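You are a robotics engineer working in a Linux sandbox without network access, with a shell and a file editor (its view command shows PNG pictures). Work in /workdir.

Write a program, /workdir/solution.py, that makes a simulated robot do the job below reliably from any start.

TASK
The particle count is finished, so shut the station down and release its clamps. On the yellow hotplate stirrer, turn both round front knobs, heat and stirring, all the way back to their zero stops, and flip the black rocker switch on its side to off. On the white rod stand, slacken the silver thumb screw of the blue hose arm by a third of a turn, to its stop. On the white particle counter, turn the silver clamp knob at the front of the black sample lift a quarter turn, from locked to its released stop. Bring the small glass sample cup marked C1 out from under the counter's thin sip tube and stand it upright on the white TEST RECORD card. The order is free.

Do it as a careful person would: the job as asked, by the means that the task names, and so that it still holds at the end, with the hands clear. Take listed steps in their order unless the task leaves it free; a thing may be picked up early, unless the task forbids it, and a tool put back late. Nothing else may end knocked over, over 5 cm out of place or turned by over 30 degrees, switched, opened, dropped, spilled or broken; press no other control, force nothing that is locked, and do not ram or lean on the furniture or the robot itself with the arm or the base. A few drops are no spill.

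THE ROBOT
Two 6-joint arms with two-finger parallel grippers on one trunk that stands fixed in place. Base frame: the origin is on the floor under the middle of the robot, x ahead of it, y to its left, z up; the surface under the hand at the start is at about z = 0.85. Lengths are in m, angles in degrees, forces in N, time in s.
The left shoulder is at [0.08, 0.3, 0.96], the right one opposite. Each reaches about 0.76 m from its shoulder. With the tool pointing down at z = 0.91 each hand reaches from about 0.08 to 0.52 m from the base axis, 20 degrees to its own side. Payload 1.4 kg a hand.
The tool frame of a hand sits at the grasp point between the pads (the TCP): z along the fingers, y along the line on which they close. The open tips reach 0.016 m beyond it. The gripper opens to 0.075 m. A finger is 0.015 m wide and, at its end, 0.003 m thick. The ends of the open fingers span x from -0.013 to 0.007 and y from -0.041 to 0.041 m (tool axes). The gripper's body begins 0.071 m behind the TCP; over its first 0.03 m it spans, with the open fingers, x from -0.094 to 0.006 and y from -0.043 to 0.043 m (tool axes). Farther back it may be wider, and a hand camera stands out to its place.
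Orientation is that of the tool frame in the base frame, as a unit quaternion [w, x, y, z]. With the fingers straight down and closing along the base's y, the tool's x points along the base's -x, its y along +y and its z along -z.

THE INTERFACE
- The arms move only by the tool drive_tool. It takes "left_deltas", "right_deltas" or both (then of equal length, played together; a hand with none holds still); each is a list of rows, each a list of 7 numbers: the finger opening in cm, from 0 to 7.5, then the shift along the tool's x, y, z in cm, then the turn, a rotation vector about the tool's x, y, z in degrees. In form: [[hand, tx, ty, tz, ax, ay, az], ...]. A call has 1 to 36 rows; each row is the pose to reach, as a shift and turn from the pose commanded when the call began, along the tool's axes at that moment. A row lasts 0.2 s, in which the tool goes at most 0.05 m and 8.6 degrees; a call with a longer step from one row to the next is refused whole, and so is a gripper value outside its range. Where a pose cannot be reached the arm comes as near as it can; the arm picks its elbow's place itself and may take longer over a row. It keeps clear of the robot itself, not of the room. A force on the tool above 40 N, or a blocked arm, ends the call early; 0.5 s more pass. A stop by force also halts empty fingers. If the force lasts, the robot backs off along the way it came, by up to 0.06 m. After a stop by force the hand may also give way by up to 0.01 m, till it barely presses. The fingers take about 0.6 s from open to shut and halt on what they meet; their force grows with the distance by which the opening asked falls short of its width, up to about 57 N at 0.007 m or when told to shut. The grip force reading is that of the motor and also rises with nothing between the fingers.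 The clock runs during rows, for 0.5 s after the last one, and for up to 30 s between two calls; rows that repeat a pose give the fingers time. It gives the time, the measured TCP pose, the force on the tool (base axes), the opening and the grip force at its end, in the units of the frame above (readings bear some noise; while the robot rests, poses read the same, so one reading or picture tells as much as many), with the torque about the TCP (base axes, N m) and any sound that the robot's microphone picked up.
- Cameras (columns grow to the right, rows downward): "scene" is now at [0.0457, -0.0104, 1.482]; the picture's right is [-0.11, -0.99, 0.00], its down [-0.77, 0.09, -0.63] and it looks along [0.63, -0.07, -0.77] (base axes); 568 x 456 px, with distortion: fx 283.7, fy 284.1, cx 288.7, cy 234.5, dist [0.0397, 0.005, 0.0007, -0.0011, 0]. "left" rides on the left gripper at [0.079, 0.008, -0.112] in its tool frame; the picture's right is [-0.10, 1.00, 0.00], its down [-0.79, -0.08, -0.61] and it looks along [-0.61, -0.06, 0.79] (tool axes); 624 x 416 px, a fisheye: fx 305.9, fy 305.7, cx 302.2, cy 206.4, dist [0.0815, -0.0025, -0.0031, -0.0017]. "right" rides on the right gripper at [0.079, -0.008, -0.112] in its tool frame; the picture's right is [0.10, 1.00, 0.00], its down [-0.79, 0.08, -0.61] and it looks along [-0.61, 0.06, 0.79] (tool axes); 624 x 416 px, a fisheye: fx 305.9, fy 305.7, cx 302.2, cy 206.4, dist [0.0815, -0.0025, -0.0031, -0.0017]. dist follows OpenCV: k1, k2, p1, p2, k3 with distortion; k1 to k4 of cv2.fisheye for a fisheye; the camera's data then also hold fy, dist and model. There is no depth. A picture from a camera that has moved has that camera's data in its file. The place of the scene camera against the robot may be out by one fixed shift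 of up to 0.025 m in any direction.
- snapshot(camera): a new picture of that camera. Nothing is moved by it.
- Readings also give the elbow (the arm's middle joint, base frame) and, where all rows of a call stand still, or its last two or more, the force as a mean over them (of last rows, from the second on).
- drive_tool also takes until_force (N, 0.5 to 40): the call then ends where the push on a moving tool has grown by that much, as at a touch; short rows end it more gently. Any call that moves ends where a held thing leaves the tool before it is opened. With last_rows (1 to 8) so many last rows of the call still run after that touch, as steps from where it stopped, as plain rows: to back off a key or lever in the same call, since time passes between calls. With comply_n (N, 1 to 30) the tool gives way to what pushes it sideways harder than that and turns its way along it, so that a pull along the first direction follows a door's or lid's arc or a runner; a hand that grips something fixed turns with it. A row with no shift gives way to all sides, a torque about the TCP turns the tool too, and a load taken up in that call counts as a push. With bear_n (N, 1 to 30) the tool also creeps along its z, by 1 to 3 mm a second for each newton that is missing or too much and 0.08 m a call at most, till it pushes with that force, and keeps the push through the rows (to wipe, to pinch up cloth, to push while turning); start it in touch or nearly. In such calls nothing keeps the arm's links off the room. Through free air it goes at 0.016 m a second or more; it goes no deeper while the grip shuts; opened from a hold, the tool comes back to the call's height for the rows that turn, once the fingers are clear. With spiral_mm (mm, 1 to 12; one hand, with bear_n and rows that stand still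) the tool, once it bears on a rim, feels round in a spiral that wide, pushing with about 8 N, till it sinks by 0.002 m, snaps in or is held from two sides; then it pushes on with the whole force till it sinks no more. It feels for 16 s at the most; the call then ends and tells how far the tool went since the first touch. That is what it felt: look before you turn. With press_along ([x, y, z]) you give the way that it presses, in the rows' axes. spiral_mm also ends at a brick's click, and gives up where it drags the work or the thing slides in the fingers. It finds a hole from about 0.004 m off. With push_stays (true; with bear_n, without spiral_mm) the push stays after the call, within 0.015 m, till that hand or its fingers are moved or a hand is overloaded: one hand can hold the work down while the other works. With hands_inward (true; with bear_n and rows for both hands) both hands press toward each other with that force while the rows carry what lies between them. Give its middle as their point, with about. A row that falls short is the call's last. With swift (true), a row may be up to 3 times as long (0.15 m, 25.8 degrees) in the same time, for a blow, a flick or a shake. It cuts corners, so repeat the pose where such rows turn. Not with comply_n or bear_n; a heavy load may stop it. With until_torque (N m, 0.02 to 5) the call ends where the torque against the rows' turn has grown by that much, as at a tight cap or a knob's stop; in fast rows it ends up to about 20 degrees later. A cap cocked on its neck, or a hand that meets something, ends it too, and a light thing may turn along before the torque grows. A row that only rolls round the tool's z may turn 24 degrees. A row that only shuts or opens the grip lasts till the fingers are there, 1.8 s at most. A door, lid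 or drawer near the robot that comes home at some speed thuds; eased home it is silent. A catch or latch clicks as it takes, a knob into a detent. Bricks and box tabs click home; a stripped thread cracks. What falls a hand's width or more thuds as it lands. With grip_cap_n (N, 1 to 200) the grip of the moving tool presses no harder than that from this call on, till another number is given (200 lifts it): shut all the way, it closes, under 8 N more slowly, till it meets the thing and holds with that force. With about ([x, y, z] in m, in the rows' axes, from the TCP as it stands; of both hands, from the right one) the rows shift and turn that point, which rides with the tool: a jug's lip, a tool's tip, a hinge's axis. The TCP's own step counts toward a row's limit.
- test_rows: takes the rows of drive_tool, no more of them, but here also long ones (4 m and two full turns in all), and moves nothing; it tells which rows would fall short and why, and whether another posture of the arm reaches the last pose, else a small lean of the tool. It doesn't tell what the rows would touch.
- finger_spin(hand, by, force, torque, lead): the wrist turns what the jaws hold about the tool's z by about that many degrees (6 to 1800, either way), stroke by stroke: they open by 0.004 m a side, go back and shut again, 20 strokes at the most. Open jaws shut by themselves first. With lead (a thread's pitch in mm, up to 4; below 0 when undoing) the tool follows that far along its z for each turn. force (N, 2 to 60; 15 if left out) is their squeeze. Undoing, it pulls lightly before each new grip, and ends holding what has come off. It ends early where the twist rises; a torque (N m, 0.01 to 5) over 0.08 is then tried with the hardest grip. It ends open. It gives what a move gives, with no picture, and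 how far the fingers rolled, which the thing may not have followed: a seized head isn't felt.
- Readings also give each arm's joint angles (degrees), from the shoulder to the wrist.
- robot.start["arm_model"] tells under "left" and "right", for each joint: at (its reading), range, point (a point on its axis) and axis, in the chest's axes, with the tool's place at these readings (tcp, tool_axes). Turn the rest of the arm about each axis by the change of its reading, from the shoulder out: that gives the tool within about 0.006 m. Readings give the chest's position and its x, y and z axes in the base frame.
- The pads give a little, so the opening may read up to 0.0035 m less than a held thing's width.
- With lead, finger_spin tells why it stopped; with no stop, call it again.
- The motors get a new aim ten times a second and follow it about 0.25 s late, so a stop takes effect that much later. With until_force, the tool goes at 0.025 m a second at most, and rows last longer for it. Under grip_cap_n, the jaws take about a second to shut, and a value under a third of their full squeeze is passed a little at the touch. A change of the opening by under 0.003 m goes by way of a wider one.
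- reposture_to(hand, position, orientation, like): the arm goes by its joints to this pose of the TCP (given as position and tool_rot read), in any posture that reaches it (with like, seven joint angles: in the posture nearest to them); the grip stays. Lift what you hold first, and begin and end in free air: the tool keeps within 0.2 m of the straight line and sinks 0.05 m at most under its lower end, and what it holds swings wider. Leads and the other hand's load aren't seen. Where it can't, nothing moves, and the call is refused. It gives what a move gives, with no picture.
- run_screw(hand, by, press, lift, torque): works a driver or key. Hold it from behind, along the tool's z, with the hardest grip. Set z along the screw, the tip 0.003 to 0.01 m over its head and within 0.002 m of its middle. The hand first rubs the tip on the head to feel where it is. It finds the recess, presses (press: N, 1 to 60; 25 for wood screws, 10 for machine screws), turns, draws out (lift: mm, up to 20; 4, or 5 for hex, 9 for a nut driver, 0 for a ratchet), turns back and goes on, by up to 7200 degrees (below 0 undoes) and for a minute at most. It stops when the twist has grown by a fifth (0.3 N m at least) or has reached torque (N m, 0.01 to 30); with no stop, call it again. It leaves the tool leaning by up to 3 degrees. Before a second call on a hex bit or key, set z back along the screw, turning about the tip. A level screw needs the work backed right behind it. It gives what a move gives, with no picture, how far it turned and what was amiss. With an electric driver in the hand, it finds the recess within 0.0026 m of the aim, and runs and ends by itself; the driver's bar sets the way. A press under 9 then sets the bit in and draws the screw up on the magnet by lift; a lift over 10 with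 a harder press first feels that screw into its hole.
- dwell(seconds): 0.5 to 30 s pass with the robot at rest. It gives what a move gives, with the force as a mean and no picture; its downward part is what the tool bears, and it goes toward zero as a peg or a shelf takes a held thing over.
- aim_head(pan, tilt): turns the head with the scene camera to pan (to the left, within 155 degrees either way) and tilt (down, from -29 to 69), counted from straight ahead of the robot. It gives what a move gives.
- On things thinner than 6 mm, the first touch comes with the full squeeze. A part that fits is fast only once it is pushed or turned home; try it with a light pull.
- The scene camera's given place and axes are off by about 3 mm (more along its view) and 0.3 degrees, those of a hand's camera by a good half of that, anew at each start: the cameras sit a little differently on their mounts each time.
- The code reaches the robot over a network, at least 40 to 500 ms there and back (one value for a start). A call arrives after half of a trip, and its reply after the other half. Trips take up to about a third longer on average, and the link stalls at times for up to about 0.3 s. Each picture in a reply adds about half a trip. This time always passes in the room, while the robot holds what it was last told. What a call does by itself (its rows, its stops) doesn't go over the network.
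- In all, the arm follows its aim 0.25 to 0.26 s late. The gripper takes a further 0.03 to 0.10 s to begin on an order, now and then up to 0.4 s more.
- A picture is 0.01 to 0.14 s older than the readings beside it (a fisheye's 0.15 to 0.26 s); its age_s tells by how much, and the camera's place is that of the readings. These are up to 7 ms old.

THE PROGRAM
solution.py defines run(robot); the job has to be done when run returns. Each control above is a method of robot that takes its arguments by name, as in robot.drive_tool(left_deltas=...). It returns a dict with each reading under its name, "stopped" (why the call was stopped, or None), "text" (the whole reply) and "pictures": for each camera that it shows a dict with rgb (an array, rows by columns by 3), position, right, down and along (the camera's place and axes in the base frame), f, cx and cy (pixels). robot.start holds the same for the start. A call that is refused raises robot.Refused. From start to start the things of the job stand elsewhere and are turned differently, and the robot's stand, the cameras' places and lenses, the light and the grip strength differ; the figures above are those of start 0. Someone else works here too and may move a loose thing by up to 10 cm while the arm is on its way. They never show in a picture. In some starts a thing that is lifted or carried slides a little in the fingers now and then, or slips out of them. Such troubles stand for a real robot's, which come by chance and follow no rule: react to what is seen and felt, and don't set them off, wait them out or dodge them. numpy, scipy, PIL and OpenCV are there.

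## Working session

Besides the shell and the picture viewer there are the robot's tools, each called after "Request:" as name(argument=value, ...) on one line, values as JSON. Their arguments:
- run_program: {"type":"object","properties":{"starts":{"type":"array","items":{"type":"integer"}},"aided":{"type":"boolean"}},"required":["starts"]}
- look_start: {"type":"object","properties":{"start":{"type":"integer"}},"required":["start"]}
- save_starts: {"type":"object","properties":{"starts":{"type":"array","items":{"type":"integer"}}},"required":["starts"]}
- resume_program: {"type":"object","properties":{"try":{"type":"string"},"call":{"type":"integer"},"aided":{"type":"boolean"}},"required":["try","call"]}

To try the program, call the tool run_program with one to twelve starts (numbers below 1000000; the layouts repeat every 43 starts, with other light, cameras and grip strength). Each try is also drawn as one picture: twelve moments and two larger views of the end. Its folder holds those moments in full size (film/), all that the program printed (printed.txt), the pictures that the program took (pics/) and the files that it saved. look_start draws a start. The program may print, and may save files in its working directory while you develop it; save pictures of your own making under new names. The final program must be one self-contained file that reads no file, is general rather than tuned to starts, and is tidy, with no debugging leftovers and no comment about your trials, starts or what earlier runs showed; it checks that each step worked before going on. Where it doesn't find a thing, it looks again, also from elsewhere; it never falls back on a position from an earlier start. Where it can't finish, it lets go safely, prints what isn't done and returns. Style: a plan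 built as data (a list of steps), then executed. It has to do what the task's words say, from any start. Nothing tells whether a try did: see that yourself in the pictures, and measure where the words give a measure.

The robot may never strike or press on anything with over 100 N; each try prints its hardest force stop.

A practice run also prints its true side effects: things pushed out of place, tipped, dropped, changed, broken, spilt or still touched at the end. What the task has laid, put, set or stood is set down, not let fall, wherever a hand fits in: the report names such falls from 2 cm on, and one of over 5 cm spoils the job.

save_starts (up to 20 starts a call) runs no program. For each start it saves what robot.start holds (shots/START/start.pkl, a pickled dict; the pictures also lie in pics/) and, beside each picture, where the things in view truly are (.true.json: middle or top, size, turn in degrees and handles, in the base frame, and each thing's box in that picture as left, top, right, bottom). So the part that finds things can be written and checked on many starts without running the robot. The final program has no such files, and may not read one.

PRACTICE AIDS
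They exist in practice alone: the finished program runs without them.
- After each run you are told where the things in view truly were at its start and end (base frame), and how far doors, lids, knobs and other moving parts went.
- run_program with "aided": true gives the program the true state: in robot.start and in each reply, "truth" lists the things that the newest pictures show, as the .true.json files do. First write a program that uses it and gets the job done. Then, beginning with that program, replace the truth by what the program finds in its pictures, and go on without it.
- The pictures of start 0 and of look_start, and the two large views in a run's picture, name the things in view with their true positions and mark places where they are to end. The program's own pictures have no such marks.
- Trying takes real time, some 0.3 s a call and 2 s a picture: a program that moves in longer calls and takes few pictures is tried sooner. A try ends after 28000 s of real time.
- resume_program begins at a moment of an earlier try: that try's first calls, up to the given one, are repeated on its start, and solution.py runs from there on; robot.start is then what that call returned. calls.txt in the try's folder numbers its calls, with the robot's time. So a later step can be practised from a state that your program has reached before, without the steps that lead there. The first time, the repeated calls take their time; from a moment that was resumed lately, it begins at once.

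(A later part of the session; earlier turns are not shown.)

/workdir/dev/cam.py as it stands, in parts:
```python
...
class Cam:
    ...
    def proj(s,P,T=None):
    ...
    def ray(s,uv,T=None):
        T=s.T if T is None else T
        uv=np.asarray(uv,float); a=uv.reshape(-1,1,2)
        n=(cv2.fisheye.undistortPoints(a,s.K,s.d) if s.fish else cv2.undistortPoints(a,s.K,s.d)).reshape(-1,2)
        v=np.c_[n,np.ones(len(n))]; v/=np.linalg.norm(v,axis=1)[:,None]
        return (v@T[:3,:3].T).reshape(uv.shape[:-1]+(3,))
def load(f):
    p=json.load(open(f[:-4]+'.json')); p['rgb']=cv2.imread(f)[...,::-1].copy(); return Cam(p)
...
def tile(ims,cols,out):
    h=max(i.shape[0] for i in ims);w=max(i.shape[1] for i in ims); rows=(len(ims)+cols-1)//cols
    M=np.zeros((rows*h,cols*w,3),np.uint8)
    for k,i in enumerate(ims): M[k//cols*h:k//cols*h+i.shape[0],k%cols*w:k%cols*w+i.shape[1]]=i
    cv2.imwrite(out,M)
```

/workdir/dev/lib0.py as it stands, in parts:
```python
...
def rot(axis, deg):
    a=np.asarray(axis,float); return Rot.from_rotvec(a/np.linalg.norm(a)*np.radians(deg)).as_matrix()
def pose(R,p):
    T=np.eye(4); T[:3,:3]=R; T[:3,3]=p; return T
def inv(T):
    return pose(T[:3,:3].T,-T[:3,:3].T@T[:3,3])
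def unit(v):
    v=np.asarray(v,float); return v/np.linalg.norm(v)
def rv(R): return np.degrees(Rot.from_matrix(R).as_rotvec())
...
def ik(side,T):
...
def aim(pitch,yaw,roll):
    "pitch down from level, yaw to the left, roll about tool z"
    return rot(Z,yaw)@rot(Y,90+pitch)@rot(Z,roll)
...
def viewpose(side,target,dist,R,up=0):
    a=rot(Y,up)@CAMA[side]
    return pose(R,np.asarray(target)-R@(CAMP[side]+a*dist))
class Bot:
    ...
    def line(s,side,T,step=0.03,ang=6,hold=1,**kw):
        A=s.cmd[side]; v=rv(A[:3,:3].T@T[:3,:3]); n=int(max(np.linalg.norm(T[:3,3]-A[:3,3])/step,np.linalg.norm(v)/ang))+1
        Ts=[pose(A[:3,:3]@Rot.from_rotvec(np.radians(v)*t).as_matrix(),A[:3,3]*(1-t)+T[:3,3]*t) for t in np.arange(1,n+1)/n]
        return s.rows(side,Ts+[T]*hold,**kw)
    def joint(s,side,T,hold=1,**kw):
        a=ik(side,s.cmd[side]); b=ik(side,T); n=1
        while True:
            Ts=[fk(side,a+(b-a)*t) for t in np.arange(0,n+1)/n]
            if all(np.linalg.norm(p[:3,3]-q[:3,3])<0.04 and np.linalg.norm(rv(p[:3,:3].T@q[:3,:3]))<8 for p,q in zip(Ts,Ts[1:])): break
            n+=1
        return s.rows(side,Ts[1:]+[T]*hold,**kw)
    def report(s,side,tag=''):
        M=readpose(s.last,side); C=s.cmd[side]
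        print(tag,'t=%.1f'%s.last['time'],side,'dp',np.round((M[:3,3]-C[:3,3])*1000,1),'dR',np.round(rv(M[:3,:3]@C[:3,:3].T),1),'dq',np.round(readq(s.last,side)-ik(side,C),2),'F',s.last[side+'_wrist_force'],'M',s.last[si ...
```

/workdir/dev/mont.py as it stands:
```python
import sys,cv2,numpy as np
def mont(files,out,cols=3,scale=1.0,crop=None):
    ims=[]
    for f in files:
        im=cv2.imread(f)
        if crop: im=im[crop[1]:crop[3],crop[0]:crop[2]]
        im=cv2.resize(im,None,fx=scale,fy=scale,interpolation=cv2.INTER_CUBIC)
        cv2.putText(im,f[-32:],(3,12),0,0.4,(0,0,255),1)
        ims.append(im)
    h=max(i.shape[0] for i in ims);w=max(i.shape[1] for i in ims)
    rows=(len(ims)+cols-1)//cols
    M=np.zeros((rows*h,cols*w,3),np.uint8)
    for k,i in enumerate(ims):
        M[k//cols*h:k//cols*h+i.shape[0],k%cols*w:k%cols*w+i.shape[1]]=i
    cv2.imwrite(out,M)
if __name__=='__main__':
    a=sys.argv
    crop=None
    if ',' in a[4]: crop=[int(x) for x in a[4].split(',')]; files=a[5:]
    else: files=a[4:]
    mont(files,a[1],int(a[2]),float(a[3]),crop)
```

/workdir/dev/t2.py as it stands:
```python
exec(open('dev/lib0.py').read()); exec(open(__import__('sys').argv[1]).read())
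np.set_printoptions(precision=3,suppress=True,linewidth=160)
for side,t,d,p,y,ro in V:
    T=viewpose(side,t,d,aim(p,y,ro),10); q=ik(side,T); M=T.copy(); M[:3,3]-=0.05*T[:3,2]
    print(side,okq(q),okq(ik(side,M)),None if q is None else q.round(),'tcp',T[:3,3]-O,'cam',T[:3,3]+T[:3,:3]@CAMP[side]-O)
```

View /workdir/view/a.png

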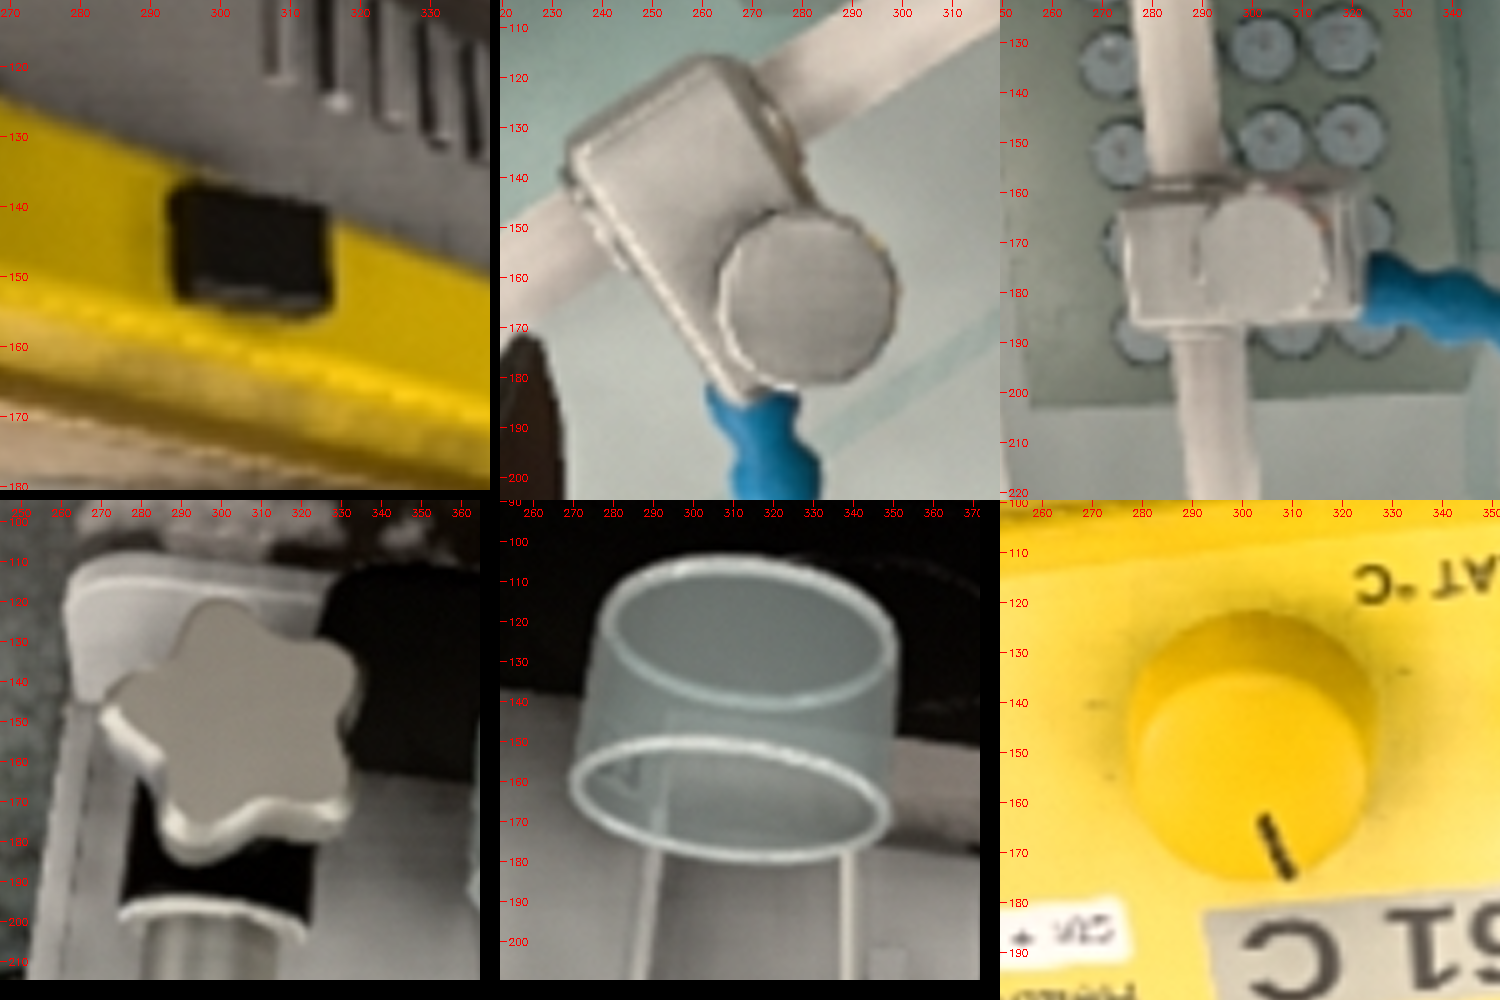

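```bash
cd /workdir; cat >> dev/cam.py <<'E'
def crop(c,u0,v0,u1,v1,k,pts=None,grid=20,gamma=1.0,lines=True,col=None):
    M=np.array([[k,0,-k*u0+(k-1)/2],[0,k,-k*v0+(k-1)/2]],float)
    src=(255*(c.rgb[...,::-1]/255.)**gamma).astype(np.uint8)
    im=cv2.warpAffine(src,M,(int((u1-u0)*k),int((v1-v0)*k)),flags=cv2.INTER_CUBIC)
    if grid:
      gx=range(-(-u0//grid)*grid,u1,grid); gy=range(-(-v0//grid)*grid,v1,grid)
      for g in gx:
        x=int(M[0,0]*g+M[0,2]); cv2.putText(im,str(g),(x-10,11),0,0.36,(0,0,255),1)
        if lines:
          for h in gy:
            y=int(M[1,1]*h+M[1,2]); cv2.drawMarker(im,(x,y),(255,0,0),cv2.MARKER_CROSS,5,1)
      for g in gy:
        y=int(M[1,1]*g+M[1,2]); cv2.putText(im,str(g),(1,y+4),0,0.36,(0,0,255),1)
    if pts is not None:
        for i,p in enumerate(np.reshape(pts,(-1,2))):
            if np.isfinite(p).all() and abs(p).max()<2000: cv2.circle(im,tuple(np.round((M[:,:2]@p+M[:,2])*4).astype(int)),5,(0,0,255) if col is None else tuple(int(x) for x in col[i]),-1,cv2.LINE_AA,2)
    return im
E
cat > dev/t4.py <<'E'
from cam import *
d='runs/005_start4/pics/'
tile([crop(load(d+'026_left.png'),100,70,420,290,3),crop(load(d+'016_left.png'),0,0,380,270,2.5),crop(load(d+'011_left.png'),30,20,420,240,2.5),crop(load(d+'021_left.png'),170,40,400,250,3)],2,'view/a.png')
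E
python3 dev/t4.py
```

```text
(no output)
```

View /workdir/view/a.png

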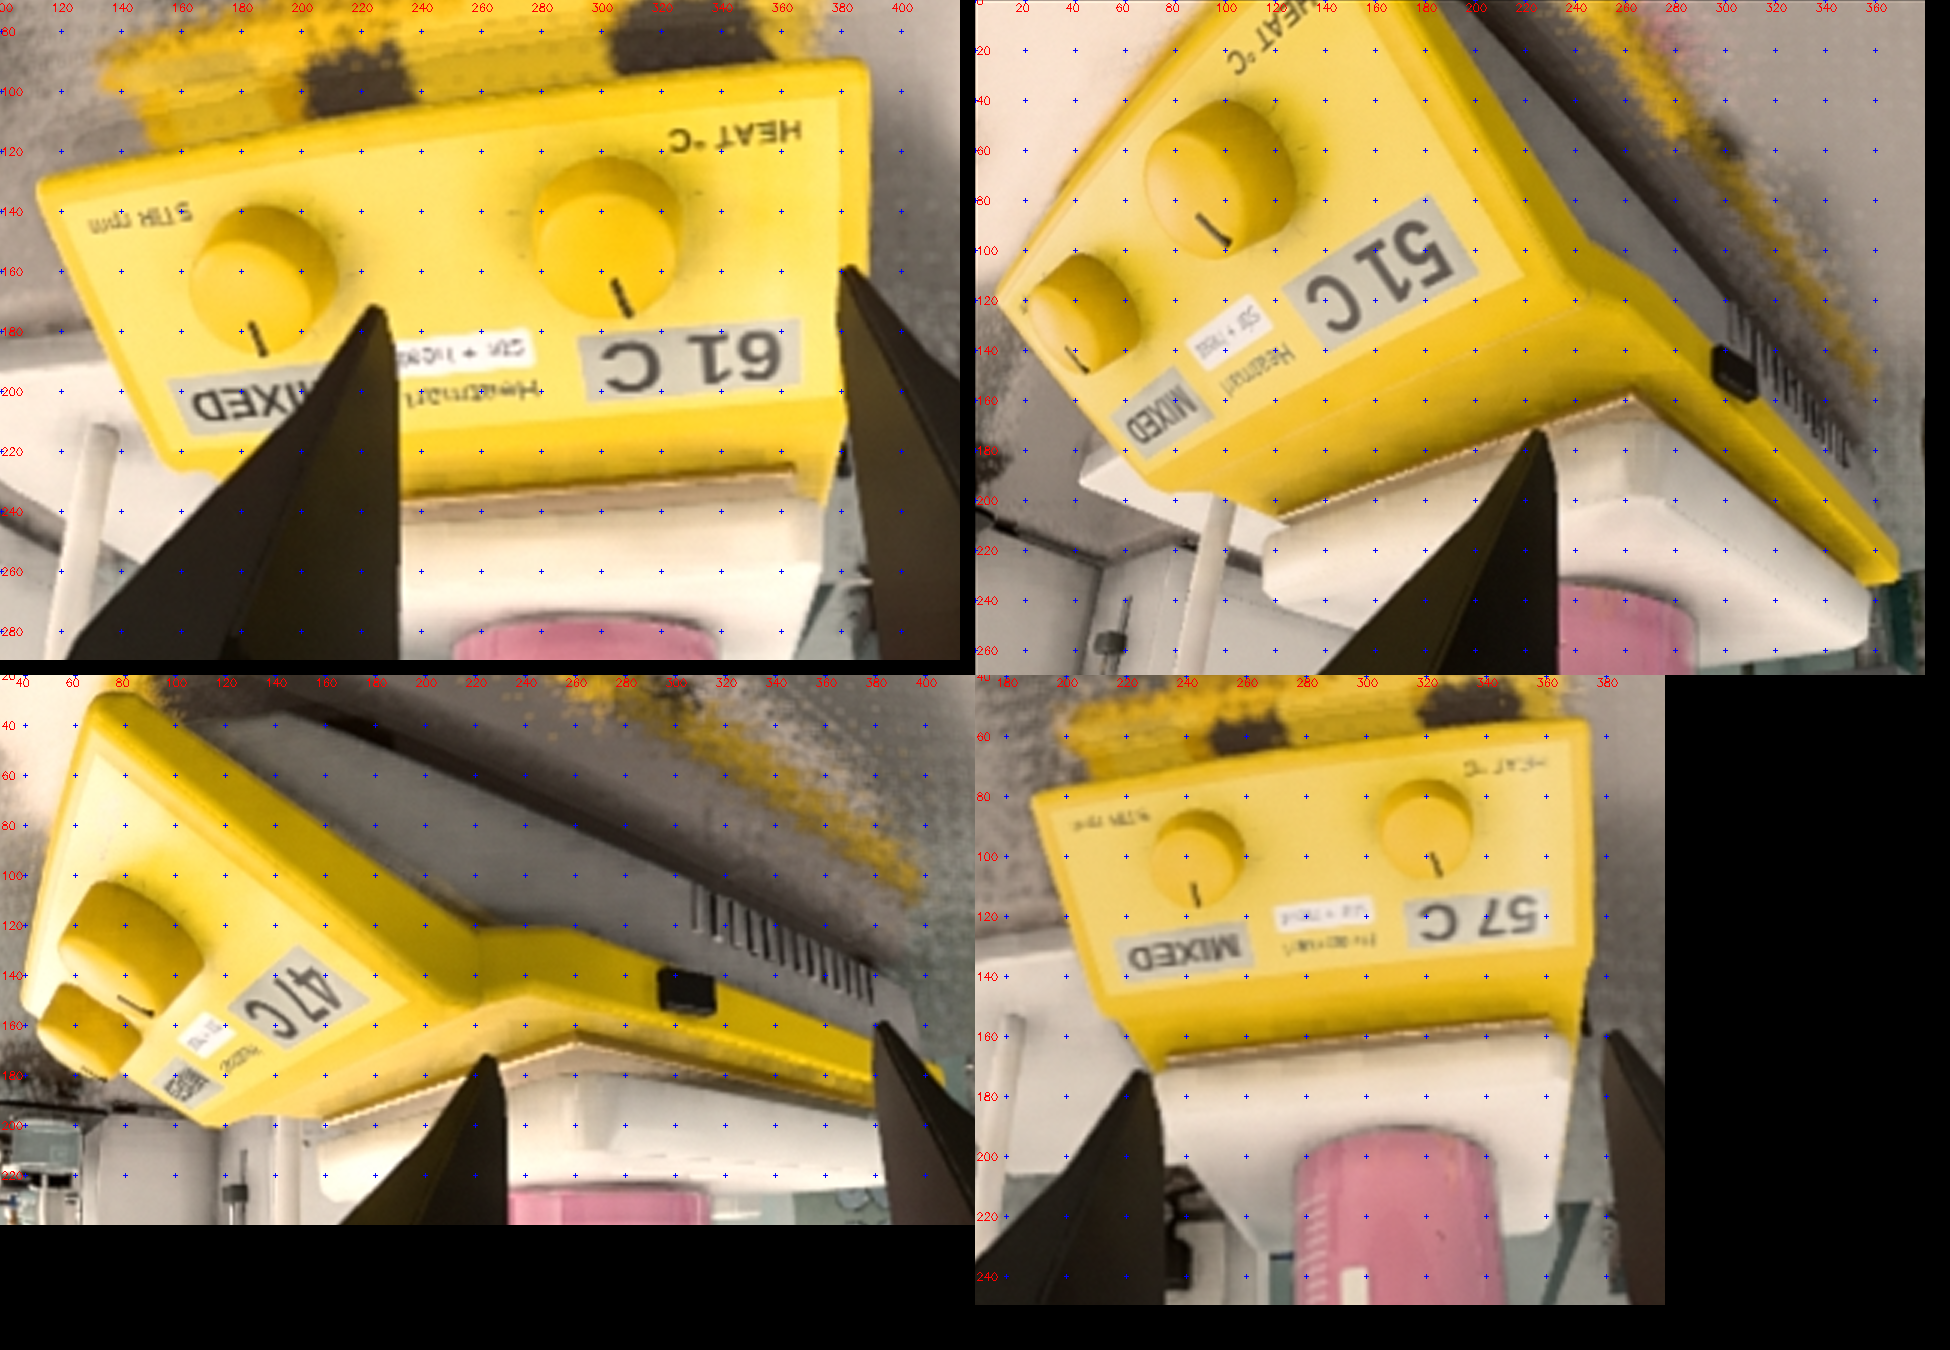

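```bash
cd /workdir; cat > dev/ba.py <<'E'
from cam import *
from scipy.optimize import least_squares
def twist(x): return pose(Rot.from_rotvec(x[:3]).as_matrix(),x[3:6])
def ba(cams,obs,anchors,F,extra=None,sa=0.0007):
    "obs: name -> {cam: uv}; F: frame of the results"
    names=list(obs); ck=list(cams); P0=[]
    for n in names:
        if n in anchors: P0.append(anchors[n]); continue
        A=np.zeros((3,3));b=np.zeros(3)
        for k,uv in obs[n].items():
            d=cams[k].ray(uv); M=np.eye(3)-np.outer(d,d); A+=M; b+=M@cams[k].T[:3,3]
        P0.append((inv(F)@np.r_[np.linalg.solve(A,b),1])[:3])
    def unpack(x): return {k:cams[k].T@twist(x[6*i:6*i+6]) for i,k in enumerate(ck)},dict(zip(names,x[6*len(ck):].reshape(-1,3)))
    def res(x):
        Ts,P=unpack(x); r=[]
        for n in names:
            for k,uv in obs[n].items(): r+=list(cams[k].proj(F[:3,:3]@P[n]+F[:3,3],Ts[k])-uv)
            if n in anchors: r+=list((P[n]-anchors[n])/sa)
        for i in range(len(ck)): r+=list(x[6*i:6*i+3]/0.06)+list(x[6*i+3:6*i+6]/0.01)
        if extra: r+=list(np.array(extra(P))/0.0005)
        return np.array(r)
    s=least_squares(res,np.r_[np.zeros(6*len(ck)),np.ravel(P0)],loss='soft_l1',x_scale=0.01)
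    Ts,P=unpack(s.x)
    for n in names: print('%-8s'%n,(P[n]*1000).round(1),[round(float(np.linalg.norm(cams[k].proj(F[:3,:3]@P[n]+F[:3,3],Ts[k])-uv)),1) for k,uv in obs[n].items()])
    for k in ck: print(k,'dR(base)',rv(Ts[k][:3,:3]@cams[k].T[:3,:3].T).round(1),'dcam',((Ts[k]-cams[k].T)[:3,3]*1000).round(1))
    return Ts,P
E
cat > dev/t5.py <<'E'
from ba import *
d='runs/005_start4/pics/'
cams={1:load(d+'026_left.png'),2:load(d+'016_left.png'),3:load(d+'011_left.png'),4:load(d+'021_left.png')}
cv={1:lambda x,y:(100+(x-1)/3,70+(y-1)/3),2:lambda x,y:((x-975.75)/2.5,(y-.75)/2.5),3:lambda x,y:(30+(x-.75)/2.5,20+(y-675.75)/2.5),4:lambda x,y:(170+(x-976)/3,40+(y-676)/3)}
o=dict(Afl={1:(800,320),2:(1431,195),3:(298,947),4:(1549,889)},Abl={1:(798,384),2:(1479,273),3:(368,995),4:(1549,935)},
Afr={1:(578,337),2:(1281,281),3:(229,1001),4:(1402,902)},Abr={1:(586,401),2:(1330,349),3:(286,1044),4:(1409,946)},
Bfr={1:(166,381),2:(1111,423),4:(1114,940)},Bbr={1:(190,437),2:(1146,472),4:(1128,981),3:(190,1106)},Bfl={2:(1175,366),4:(1246,921),3:(177,1059)},Bbl={2:(1214,423),4:(1254,965),3:(223,1089)},
hp={1:(630,316),2:(1229,243),3:(152,1014),4:(1441,875)},sp={1:(264,355),2:(1087,372),4:(1198,906)},ht={1:(604,256),2:(1192,203),4:(1426,839)},st={1:(252,298),2:(1064,323),4:(1194,869)},
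dfl={1:(838,96),3:(95,752),4:(1573,740)},dbl={2:(1524,274),3:(408,997),4:(1574,946),1:(830,397)},dbr={1:(178,452),2:(1148,483),4:(1107,996)},
mfl={1:(795,463),2:(1633,388),3:(577,1037),4:(1552,1018)},mfr={2:(1277,517),3:(322,1118),4:(1167,1058)},sw={2:(1738,372),3:(690,990)},
k1={2:(1590,238),3:(483,927)},k2={2:(1650,272),3:(575,926)},cfl={1:(862,60),3:(130,692),4:(1586,718)},cfr={1:(38,186),2:(997,290),4:(1031,797),3:(22,1000)},rear={2:(1897,550),3:(945,1072)},
t1={2:(1575,305),3:(478,1003)},t2={2:(1628,296),3:(545,995)},wfl={2:(1648,505),3:(593,1150)})
obs={n:{k:np.array(cv[k](*p)) for k,p in v.items()} for n,v in o.items()}
F=pose(rot(Z,2.7),[0.503,0.250,0.85])
I=inv(F); f=lambda p:(I@np.r_[p,1])[:3]
ax=unit([0.46,0.02,-0.89])
an=dict(ht=f([0.4978,0.2913,0.901]-ax*0.009),st=f([0.5013,0.2074,0.901]-ax*0.009),sw=f([0.6245,0.364,0.902]))
print(an,f([0.625,0.359,0.902]),f([0.649,0.256,0.9]))
Ts,P=ba(cams,obs,an,F,lambda P:[P['Afl'][2]-P['Bfr'][2],P['mfl'][2]-P['mfr'][2],P['Abl'][2]-P['Bbr'][2]])
pickle.dump(Ts,open('dev/hp_T.pkl','wb'))
E
python3 dev/t5.py
```

```text
{'ht': array([-0.0074,  0.0415,  0.059 ]), 'st': array([-0.0078, -0.0425,  0.059 ]), 'sw': array([0.1267, 0.1082, 0.052 ])} [0.127  0.1031 0.052 ] [ 0.1461 -0.0009  0.05  ]
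Afl      [25.4 84.6 58.2] [0.0, 0.8, 0.6, 0.5]
Abl      [43.6 84.  66.3] [0.2, 1.1, 1.6, 0.5]
Afr      [25.8 29.7 56.5] [1.3, 1.8, 0.8, 1.3]
Abr      [44.2 29.1 65.6] [0.7, 0.2, 0.5, 0.5]
Bfr      [ 27.7 -87.   58.2] [0.7, 0.5, 0.6]
Bbr      [ 45.5 -88.1  66.5] [0.6, 3.6, 1.7, 0.7]
Bfl      [ 26.  -30.6  59. ] [1.1, 0.4, 1.5]
Bbl      [ 43.8 -32.   68.3] [0.8, 1.0, 0.4]
hp       [ 2.9 44.9 67.3] [0.4, 0.3, 0.3, 0.3]
sp       [  4.1 -42.9  67.1] [0.1, 0.3, 0.2]
ht       [-7.7 40.9 59.2] [1.6, 2.3, 0.1]
st       [ -7.7 -41.8  58.6] [0.2, 2.4, 1.0]
dfl      [-24.9  94.1  33.2] [0.8, 0.7, 0.8]
dbl      [48.9 93.  67.6] [0.6, 0.9, 0.4, 1.0]
dbr      [ 50.9 -96.3  69.1] [0.8, 1.0, 0.9]
mfl      [103.9  86.6  65. ] [1.0, 0.2, 0.5, 0.4]
mfr      [105.4 -90.1  65. ] [0.4, 0.4, 1.6]
sw       [126.9 108.1  52.1] [1.2, 0.5]
k1       [ 62.7 100.1  49. ] [0.3, 0.3]
k2       [ 89.  101.4  41.2] [1.5, 1.4]
cfl      [-22.7 100.9  21.8] [1.1, 1.2, 0.9]
cfr      [ -25.9 -102.9   27. ] [0.2, 2.2, 0.6, 1.8]
rear     [331.6 102.1  41.6] [0.3, 0.3]
t1       [65.7 94.9 65.7] [0.1, 0.1]
t2       [ 71.7 107.3  65.1] [2.5, 5.9]
wfl      [112.7  85.4  96.3] [1.7, 2.3]
1 dR(base) [-1.3  1.5 -0. ] dcam [-1.4  0.6  2.8]
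2 dR(base) [-0.6  2.3  1. ] dcam [-3.5  0.8  6.9]
3 dR(base) [-1.8  2.4  1.2] dcam [-6.   2.7  1.8]
4 dR(base) [-1.7  1.5 -0.1] dcam [-1.4  4.1  1. ]
```

```bash
cd /workdir; cat > dev/e2.py <<'E'
O=np.array([0.62,0.092,0])
SW=O+[0.005,0.267,0.902];HK=O+[-0.122,0.199,0.901];SK=O+[-0.119,0.115,0.901];TS=O+[-0.015,0,1.152];CK=O+[-0.127,-0.386,0.902];CUP=O+[-0.09,-0.309,0.9]
V=[('left',TS,0.2,25,-25,-90),('left',TS,0.2,30,-20,0),('left',TS,0.2,15,-25,80),('left',TS,0.19,0,0,0),('left',TS,0.2,0,10,-80),('left',CUP+[0,0,0.04],0.36,45,-50,0),
('right',TS,0.2,25,25,80),('right',TS,0.22,40,35,0),
('right',CUP+[0,0,0.08],0.3,30,10,0),('right',CK,0.22,35,0,70),('right',CK,0.23,45,-30,0),('right',CK,0.19,40,0,0),('right',CK,0.22,45,45,0)]
def run(robot):
    b=Bot(robot)
    home={}
    for side in('left','right'):
        T=b.cmd[side].copy(); T[2,3]+=0.1; r=b.line(side,T); home[side]=T
    tr=[]
    for i,(side,t,d,p,y,ro) in enumerate(V):
        if i==6: b.joint('left',home['left'])
        T=viewpose(side,t,d,aim(p,y,ro),10)
        M=T.copy(); M[:3,3]-=0.07*T[:3,2]
        b.joint(side,M); b.line(side,T,hold=2); b.report(side,str(i))
        r=robot.snapshot(camera=side); tr.append(r)
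        b.line(side,M)
    b.joint('right',pose(aim(50,20,0),[0.36,-0.2,1.05]))
    b.joint('left',pose(aim(20,-60,-70),[0.33,0.14,1.12]))
    robot.aim_head(pan=-25,tilt=50)
    for R,g in [(aim(60,20,0),7.5),(aim(60,20,0),0),(aim(60,20,90),7.5),(aim(60,20,-90),3)]:
        b.joint('right',pose(R,[0.36,-0.14,1.02]),grip=g,hold=4); b.report('right')
        robot.snapshot(camera='left'); robot.snapshot(camera='scene');robot.snapshot(camera='right')
    pickle.dump((b.log,tr),open('log.pkl','wb'))
E
python3 dev/t2.py dev/e2.py;  cat dev/lib0.py dev/e2.py > solution.py; python3 -c "
exec(open('dev/lib0.py').read())
print(ik('left',pose(aim(20,-60,-70),[0.33,0.14,1.12])))
for r in (0,90,-90): print(ik('right',pose(aim(60,20,r),[0.36,-0.14,1.02])))"
```

```text
left True True [-14.  10.  81.  25.  10. -85.] tcp [-0.076  0.013  1.176] cam [-0.204 -0.014  1.216]
left True True [-21.  21.  53.  46.  -1.  -0.] tcp [-0.073  0.025  1.173] cam [-0.198  0.08   1.16 ]
left True True [-23.   4.  96.   5.   2.  81.] tcp [-0.065  0.039  1.17 ] cam [-0.131  0.157  1.194]
left True True [-32.   8. 103. -22. -32.   0.] tcp [-0.071  0.003  1.143] cam [-0.183  0.011  1.064]
left True True [-35.  10. 110. -29. -45. -80.] tcp [-0.077 -0.024  1.146] cam [-0.174 -0.119  1.124]
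left True True [-44.  18.  83.  34.   4.   4.] tcp [-0.213 -0.141  1.024] cam [-0.294 -0.032  1.047]
right True True [37. 33. 48. 35. 11. 85.] tcp [-0.076 -0.014  1.174] cam [-0.209  0.008  1.201]
right False False None tcp [-0.076 -0.049  1.187] cam [-0.183 -0.134  1.199]
right True True [  7. -33. 141.  12.  -3.  -1.] tcp [-0.249 -0.347  1.005] cam [-0.382 -0.379  0.992]
right True True [ -4. -15. 149.  -9.  -3.  68.] tcp [-0.202 -0.366  0.939] cam [-0.313 -0.295  0.975]
right True True [ 17.  -2. 121.  26.  31.  37.] tcp [-0.203 -0.349  0.947] cam [-0.324 -0.288  0.97 ]
right True True [  1.  -4. 133.   2.   0.   0.] tcp [-0.176 -0.389  0.931] cam [-0.312 -0.397  0.942]
right True True [-19.  10. 107.  39. -39. -55.] tcp [-0.176 -0.442  0.944] cam [-0.266 -0.544  0.967]
[ -2.22034561 -22.49060873 119.73577763  27.07402107  52.6537078
 -41.51170098]
[ 29.28978938  -2.54428855 100.37413102  52.49661736   4.62960627
   8.06279482]
[ 20.8453915  -12.07177489 113.68983405  48.38464149   0.42268425
  90.7321438 ]
[ 39.87551058  -8.17747678 110.29765217  49.37965424   9.78716845
 -72.61579817]
```

```bash
cd /workdir; sed -i "s/('right',TS,0.22,40,35,0)/('right',TS,0.22,22,40,0)/" dev/e2.py; python3 dev/t2.py dev/e2.py | sed -n 8p;  cat dev/lib0.py dev/e2.py > solution.py
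```

```text
right True True [33. 30. 49. 33. -7. -3.] tcp [-0.077 -0.059  1.162] cam [-0.174 -0.151  1.13 ]
```

Request:
run_program(starts=[4])

```text
start 4: the program ran to its end; ended at 130 s after 74 calls; force stops 0; side effects: none; picture: runs/006_start4/film.png
truly, at the start (base frame, m): heat knob middle [0.498, 0.291, 0.901], turned to 120.0 degrees (shut 0.0, open 270.0); stirring knob middle [0.501, 0.207, 0.901], turned to 135.0 degrees (shut 0.0, open 270.0); stirrer power switch middle [0.625, 0.361, 0.902], turned to 13.0 degrees (shut -13.0, open 13.0); arm thumb screw middle [0.605, 0.092, 1.152], turned to 0.0 degrees (shut 0.0, open 120.0); lift clamp knob middle [0.493, -0.294, 0.902], turned to 0.0 degrees (shut 0.0, open 90.0); sample cup middle [0.53, -0.217, 0.892], turned 38.0 degrees; test record card middle [0.41, 0.053, 0.851], turned 73.0 degrees; function key middle [0.466, -0.463, 0.873], slid to -0.0 (shut 0.0, open 0.003); shift key middle [0.483, -0.449, 0.874], slid to -0.0 (shut 0.0, open 0.003); sample lift middle [0.534, -0.252, 0.884], slid to -0.0 (shut 0.0, open 0.035); system key middle [0.468, -0.482, 0.873], slid to -0.0 (shut 0.0, open 0.003); letter z key middle [0.487, -0.479, 0.874], slid to -0.0 (shut 0.0, open 0.003); letter a key middle [0.504, -0.467, 0.876], slid to -0.0 (shut 0.0, open 0.003); alt key middle [0.471, -0.5, 0.873], slid to -0.0 (shut 0.0, open 0.003); letter q key middle [0.523, -0.46, 0.878], slid to -0.0 (shut 0.0, open 0.003); letter x key middle [0.489, -0.498, 0.874], slid to -0.0 (shut 0.0, open 0.003)
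truly, at the end (base frame, m): heat knob middle [0.498, 0.291, 0.901], turned to 120.0 degrees (shut 0.0, open 270.0); stirring knob middle [0.501, 0.207, 0.901], turned to 135.0 degrees (shut 0.0, open 270.0); stirrer power switch middle [0.625, 0.361, 0.902], turned to 13.0 degrees (shut -13.0, open 13.0); arm thumb screw middle [0.605, 0.092, 1.152], turned to 0.0 degrees (shut 0.0, open 120.0); lift clamp knob middle [0.493, -0.294, 0.902], turned to 0.0 degrees (shut 0.0, open 90.0); sample cup middle [0.53, -0.217, 0.892], turned 38.0 degrees; test record card middle [0.41, 0.053, 0.851], turned 73.0 degrees; sample lift middle [0.534, -0.252, 0.884], slid to -0.0 (shut 0.0, open 0.035); blue hose arm middle [0.636, 0.125, 1.165], turned to 0.0 degrees (shut 0.0, open 110.0); boss sleeve middle [0.632, 0.072, 1.155], slid to -0.0 (shut -0.25, open 0.3); control key middle [0.463, -0.442, 0.873], slid to -0.0 (shut 0.0, open 0.003); caps lock key middle [0.501, -0.441, 0.876], slid to -0.0 (shut 0.0, open 0.003); shift key middle [0.483, -0.449, 0.874], slid to -0.0 (shut 0.0, open 0.003); tab key middle [0.52, -0.437, 0.878], slid to -0.0 (shut 0.0, open 0.003); grave key middle [0.538, -0.43, 0.88], slid to -0.0 (shut 0.0, open 0.003); function key middle [0.466, -0.463, 0.873], slid to -0.0 (shut 0.0, open 0.003)
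truly, parts that move: heat knob turns from 0 (shut) to 270 (open) degrees: 120 at the start, 120 to 120 on the way, 120 at the end; stirring knob turns from 0 (shut) to 270 (open) degrees: 135 at the start, 135 to 135 on the way, 135 at the end; stirrer power switch turns from -13 (shut) to 13 (open) degrees: 13 at the start, 13 to 13 on the way, 13 at the end; arm thumb screw turns from 0 (shut) to 120 (open) degrees: 0 at the start, 0 to 0 on the way, 0 at the end; lift clamp knob turns from 0 (shut) to 90 (open) degrees: 0 at the start, 0 to 0 on the way, 0 at the end; function key slides from 0 (shut) to 3 (open) mm: -0 at the start, -0 to -0 on the way, -0 at the end; shift key slides from 0 (shut) to 3 (open) mm: -0 at the start, -0 to -0 on the way, -0 at the end; sample lift slides from 0 (shut) to 35 (open) mm: -0 at the start, -0 to -0 on the way, -0 at the end
9  0.82  0.46  0.25  0.41] F [-3.5, 1.8, -2.1] M [0.03, 0.04, -0.08] op 0.0752 0.1
1 t=17.2 left dp [-4.3  0.9 -0.5] dR [-0.1  0.6  0.1] dq [ 0.03 -0.86  0.92  0.44  0.13 -0.24] F [-5.1, 2.2, -4.2] M [0.0, 0.06, 0.0] op 0.0752 0.0
2 t=24.3 left dp [-3.3  1.6 -2.1] dR [ 0.1  0.4 -0. ] dq [ 0.09 -0.85  0.91  0.33  0.06 -0.12] F [-3.6, 2.7, -3.0] M [0.0, 0.05, 0.03] op 0.0752 0.1
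3 t=31.7 left dp [-3.5  0.1  1.5] dR [ 0.3 -0.5  0.3] dq [-0.48 -0.74  0.89 -0.64 -0.68  0.5 ] F [-5.2, 2.8, -2.6] M [0.05, -0.05, 0.02] op 0.0752 0.0
4 t=39.0 left dp [-3.4  0.1  2. ] dR [ 0.1 -0.3  0.1] dq [-0.42 -0.7   0.74 -0.44 -0.42  0.4 ] F [-4.9, 1.8, -1.5] M [0.01, -0.04, 0.06] op 0.0752 0.1
5 t=47.5 left dp [-2.5  3.9 -1.5] dR [ 0.2  0.5 -0.1] dq [ 0.16 -0.74  0.86  0.33  0.18 -0.04] F [-2.9, 3.5, -1.6] M [0.04, 0.06, -0.06] op 0.0752 0.0
6 t=60.4 right dp [-2.2 -0.4  4.5] dR [ 0.3 -0.5 -0.3] dq [ 0.28 -0.97  0.98 -0.58  0.5   0.15] F [-5.6, -4.2, -4.2] M [0.08, -0.06, -0.06] op 0.0749 0.1
7 t=67.4 right dp [-1.  -3.   5.4] dR [ 0.4 -0.7  0.2] dq [-0.26 -1.07  0.93 -0.61 -0.37 -0.15] F [-4.8, -4.8, -3.9] M [0.03, -0.07, 0.03] op 0.0749 0.1
8 t=74.2 right dp [ 0.3 -0.4  3.8] dR [ 0.  -0.6  0.2] dq [-0.27 -0.52 -0.27  0.25 -0.36 -0.33] F [-0.4, -1.1, 1.6] M [-0.01, 0.06, 0.07] op 0.0749 0.1
9 t=81.2 right dp [-4.7  0.1 -5. ] dR [0.  0.7 0.1] dq [-0.16 -0.56  0.98  0.32 -0.25 -0.19] F [-3.9, -1.8, -0.1] M [-0.01, 0.03, 0.03] op 0.0749 0.1
10 t=87.7 right dp [1.1 0.6 4.8] dR [ 0.1 -0.9 -0.2] dq [ 0.27 -0.6  -0.26  0.29  0.4   0.3 ] F [-1.1, 1.1, 1.7] M [-0.02, 0.01, -0.07] op 0.0749 0.1
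11 t=93.6 right dp [-4.7  0.9 -2.4] dR [-0.   0.5 -0.3] dq [ 0.28 -0.72  0.91  0.21  0.4   0.36] F [-3.9, 1.5, -0.6] M [0.02, 0.08, -0.04] op 0.0749 0.1
12 t=100.1 right dp [ 1.3 -0.8  5. ] dR [ 0.1 -0.8 -0. ] dq [-0.2  -0.45 -0.4   0.31 -0.44 -0.19] F [-0.4, -1.2, 1.9] M [0.04, 0.01, 0.06] op 0.0749 0.1
 t=112.1 right dp [-0.6 -0.5  0.2] dR [ 0.2 -0.1  0.3] dq [-0.19 -0.46  0.33 -0.1  -0.33 -0.36] F [-3.0, -2.9, -3.1] M [0.05, -0.03, 0.08] op 0.0749 0.0
 t=115.7 right dp [-0.5 -0.2  0.1] dR [0.2 0.  0.1] dq [-0.09 -0.36  0.23  0.   -0.13 -0.06] F [-0.8, -1.6, -0.1] M [0.01, 0.0, 0.0] op 0.0001 36.6
 t=121.1 right dp [-0.5  0.7 -0.9] dR [-0.5  0.3  0.5] dq [ 0.25  0.37 -0.49  0.62  0.28 -0.43] F [3.4, 1.5, 1.5] M [-0.07, 0.02, 0.01] op 0.0752 0.0
 t=128.6 right dp [-1.7 -1.  -1.6] dR [ 0.6  0.3 -0.5] dq [-0.08 -0.42  0.4   0.02 -0.29  0.72] F [-1.1, -2.6, -2.7] M [0.06, 0.01, 0.0] op 0.0305 0.0
```

```bash
cd /workdir; ls runs/006_start4/pics/*.png | xargs -n1 basename | tr '\n' ' '; P=$(ls runs/006_start4/pics/*.png | tail -n +4); python3 dev/mont.py view/a.png 4 0.75 $(echo "$P" | head -13); python3 dev/mont.py view/b.png 3 1 $(echo "$P" | tail -12 | grep left)  $(echo "$P" | tail -12 | grep right | sed -n 2p) $(echo "$P" | tail -12 | grep scene | sed -n 3p)
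```

```text
000_left.png 000_right.png 000_scene.png 006_left.png 011_left.png 016_left.png 021_left.png 026_left.png 031_left.png 038_right.png 043_right.png 048_right.png 053_right.png 058_right.png 063_right.png 068_right.png 076_left.png 077_scene.png 078_right.png 080_left.png 081_scene.png 082_right.png 084_left.png 085_scene.png 086_right.png 089_left.png 090_scene.png 091_right.png 
```

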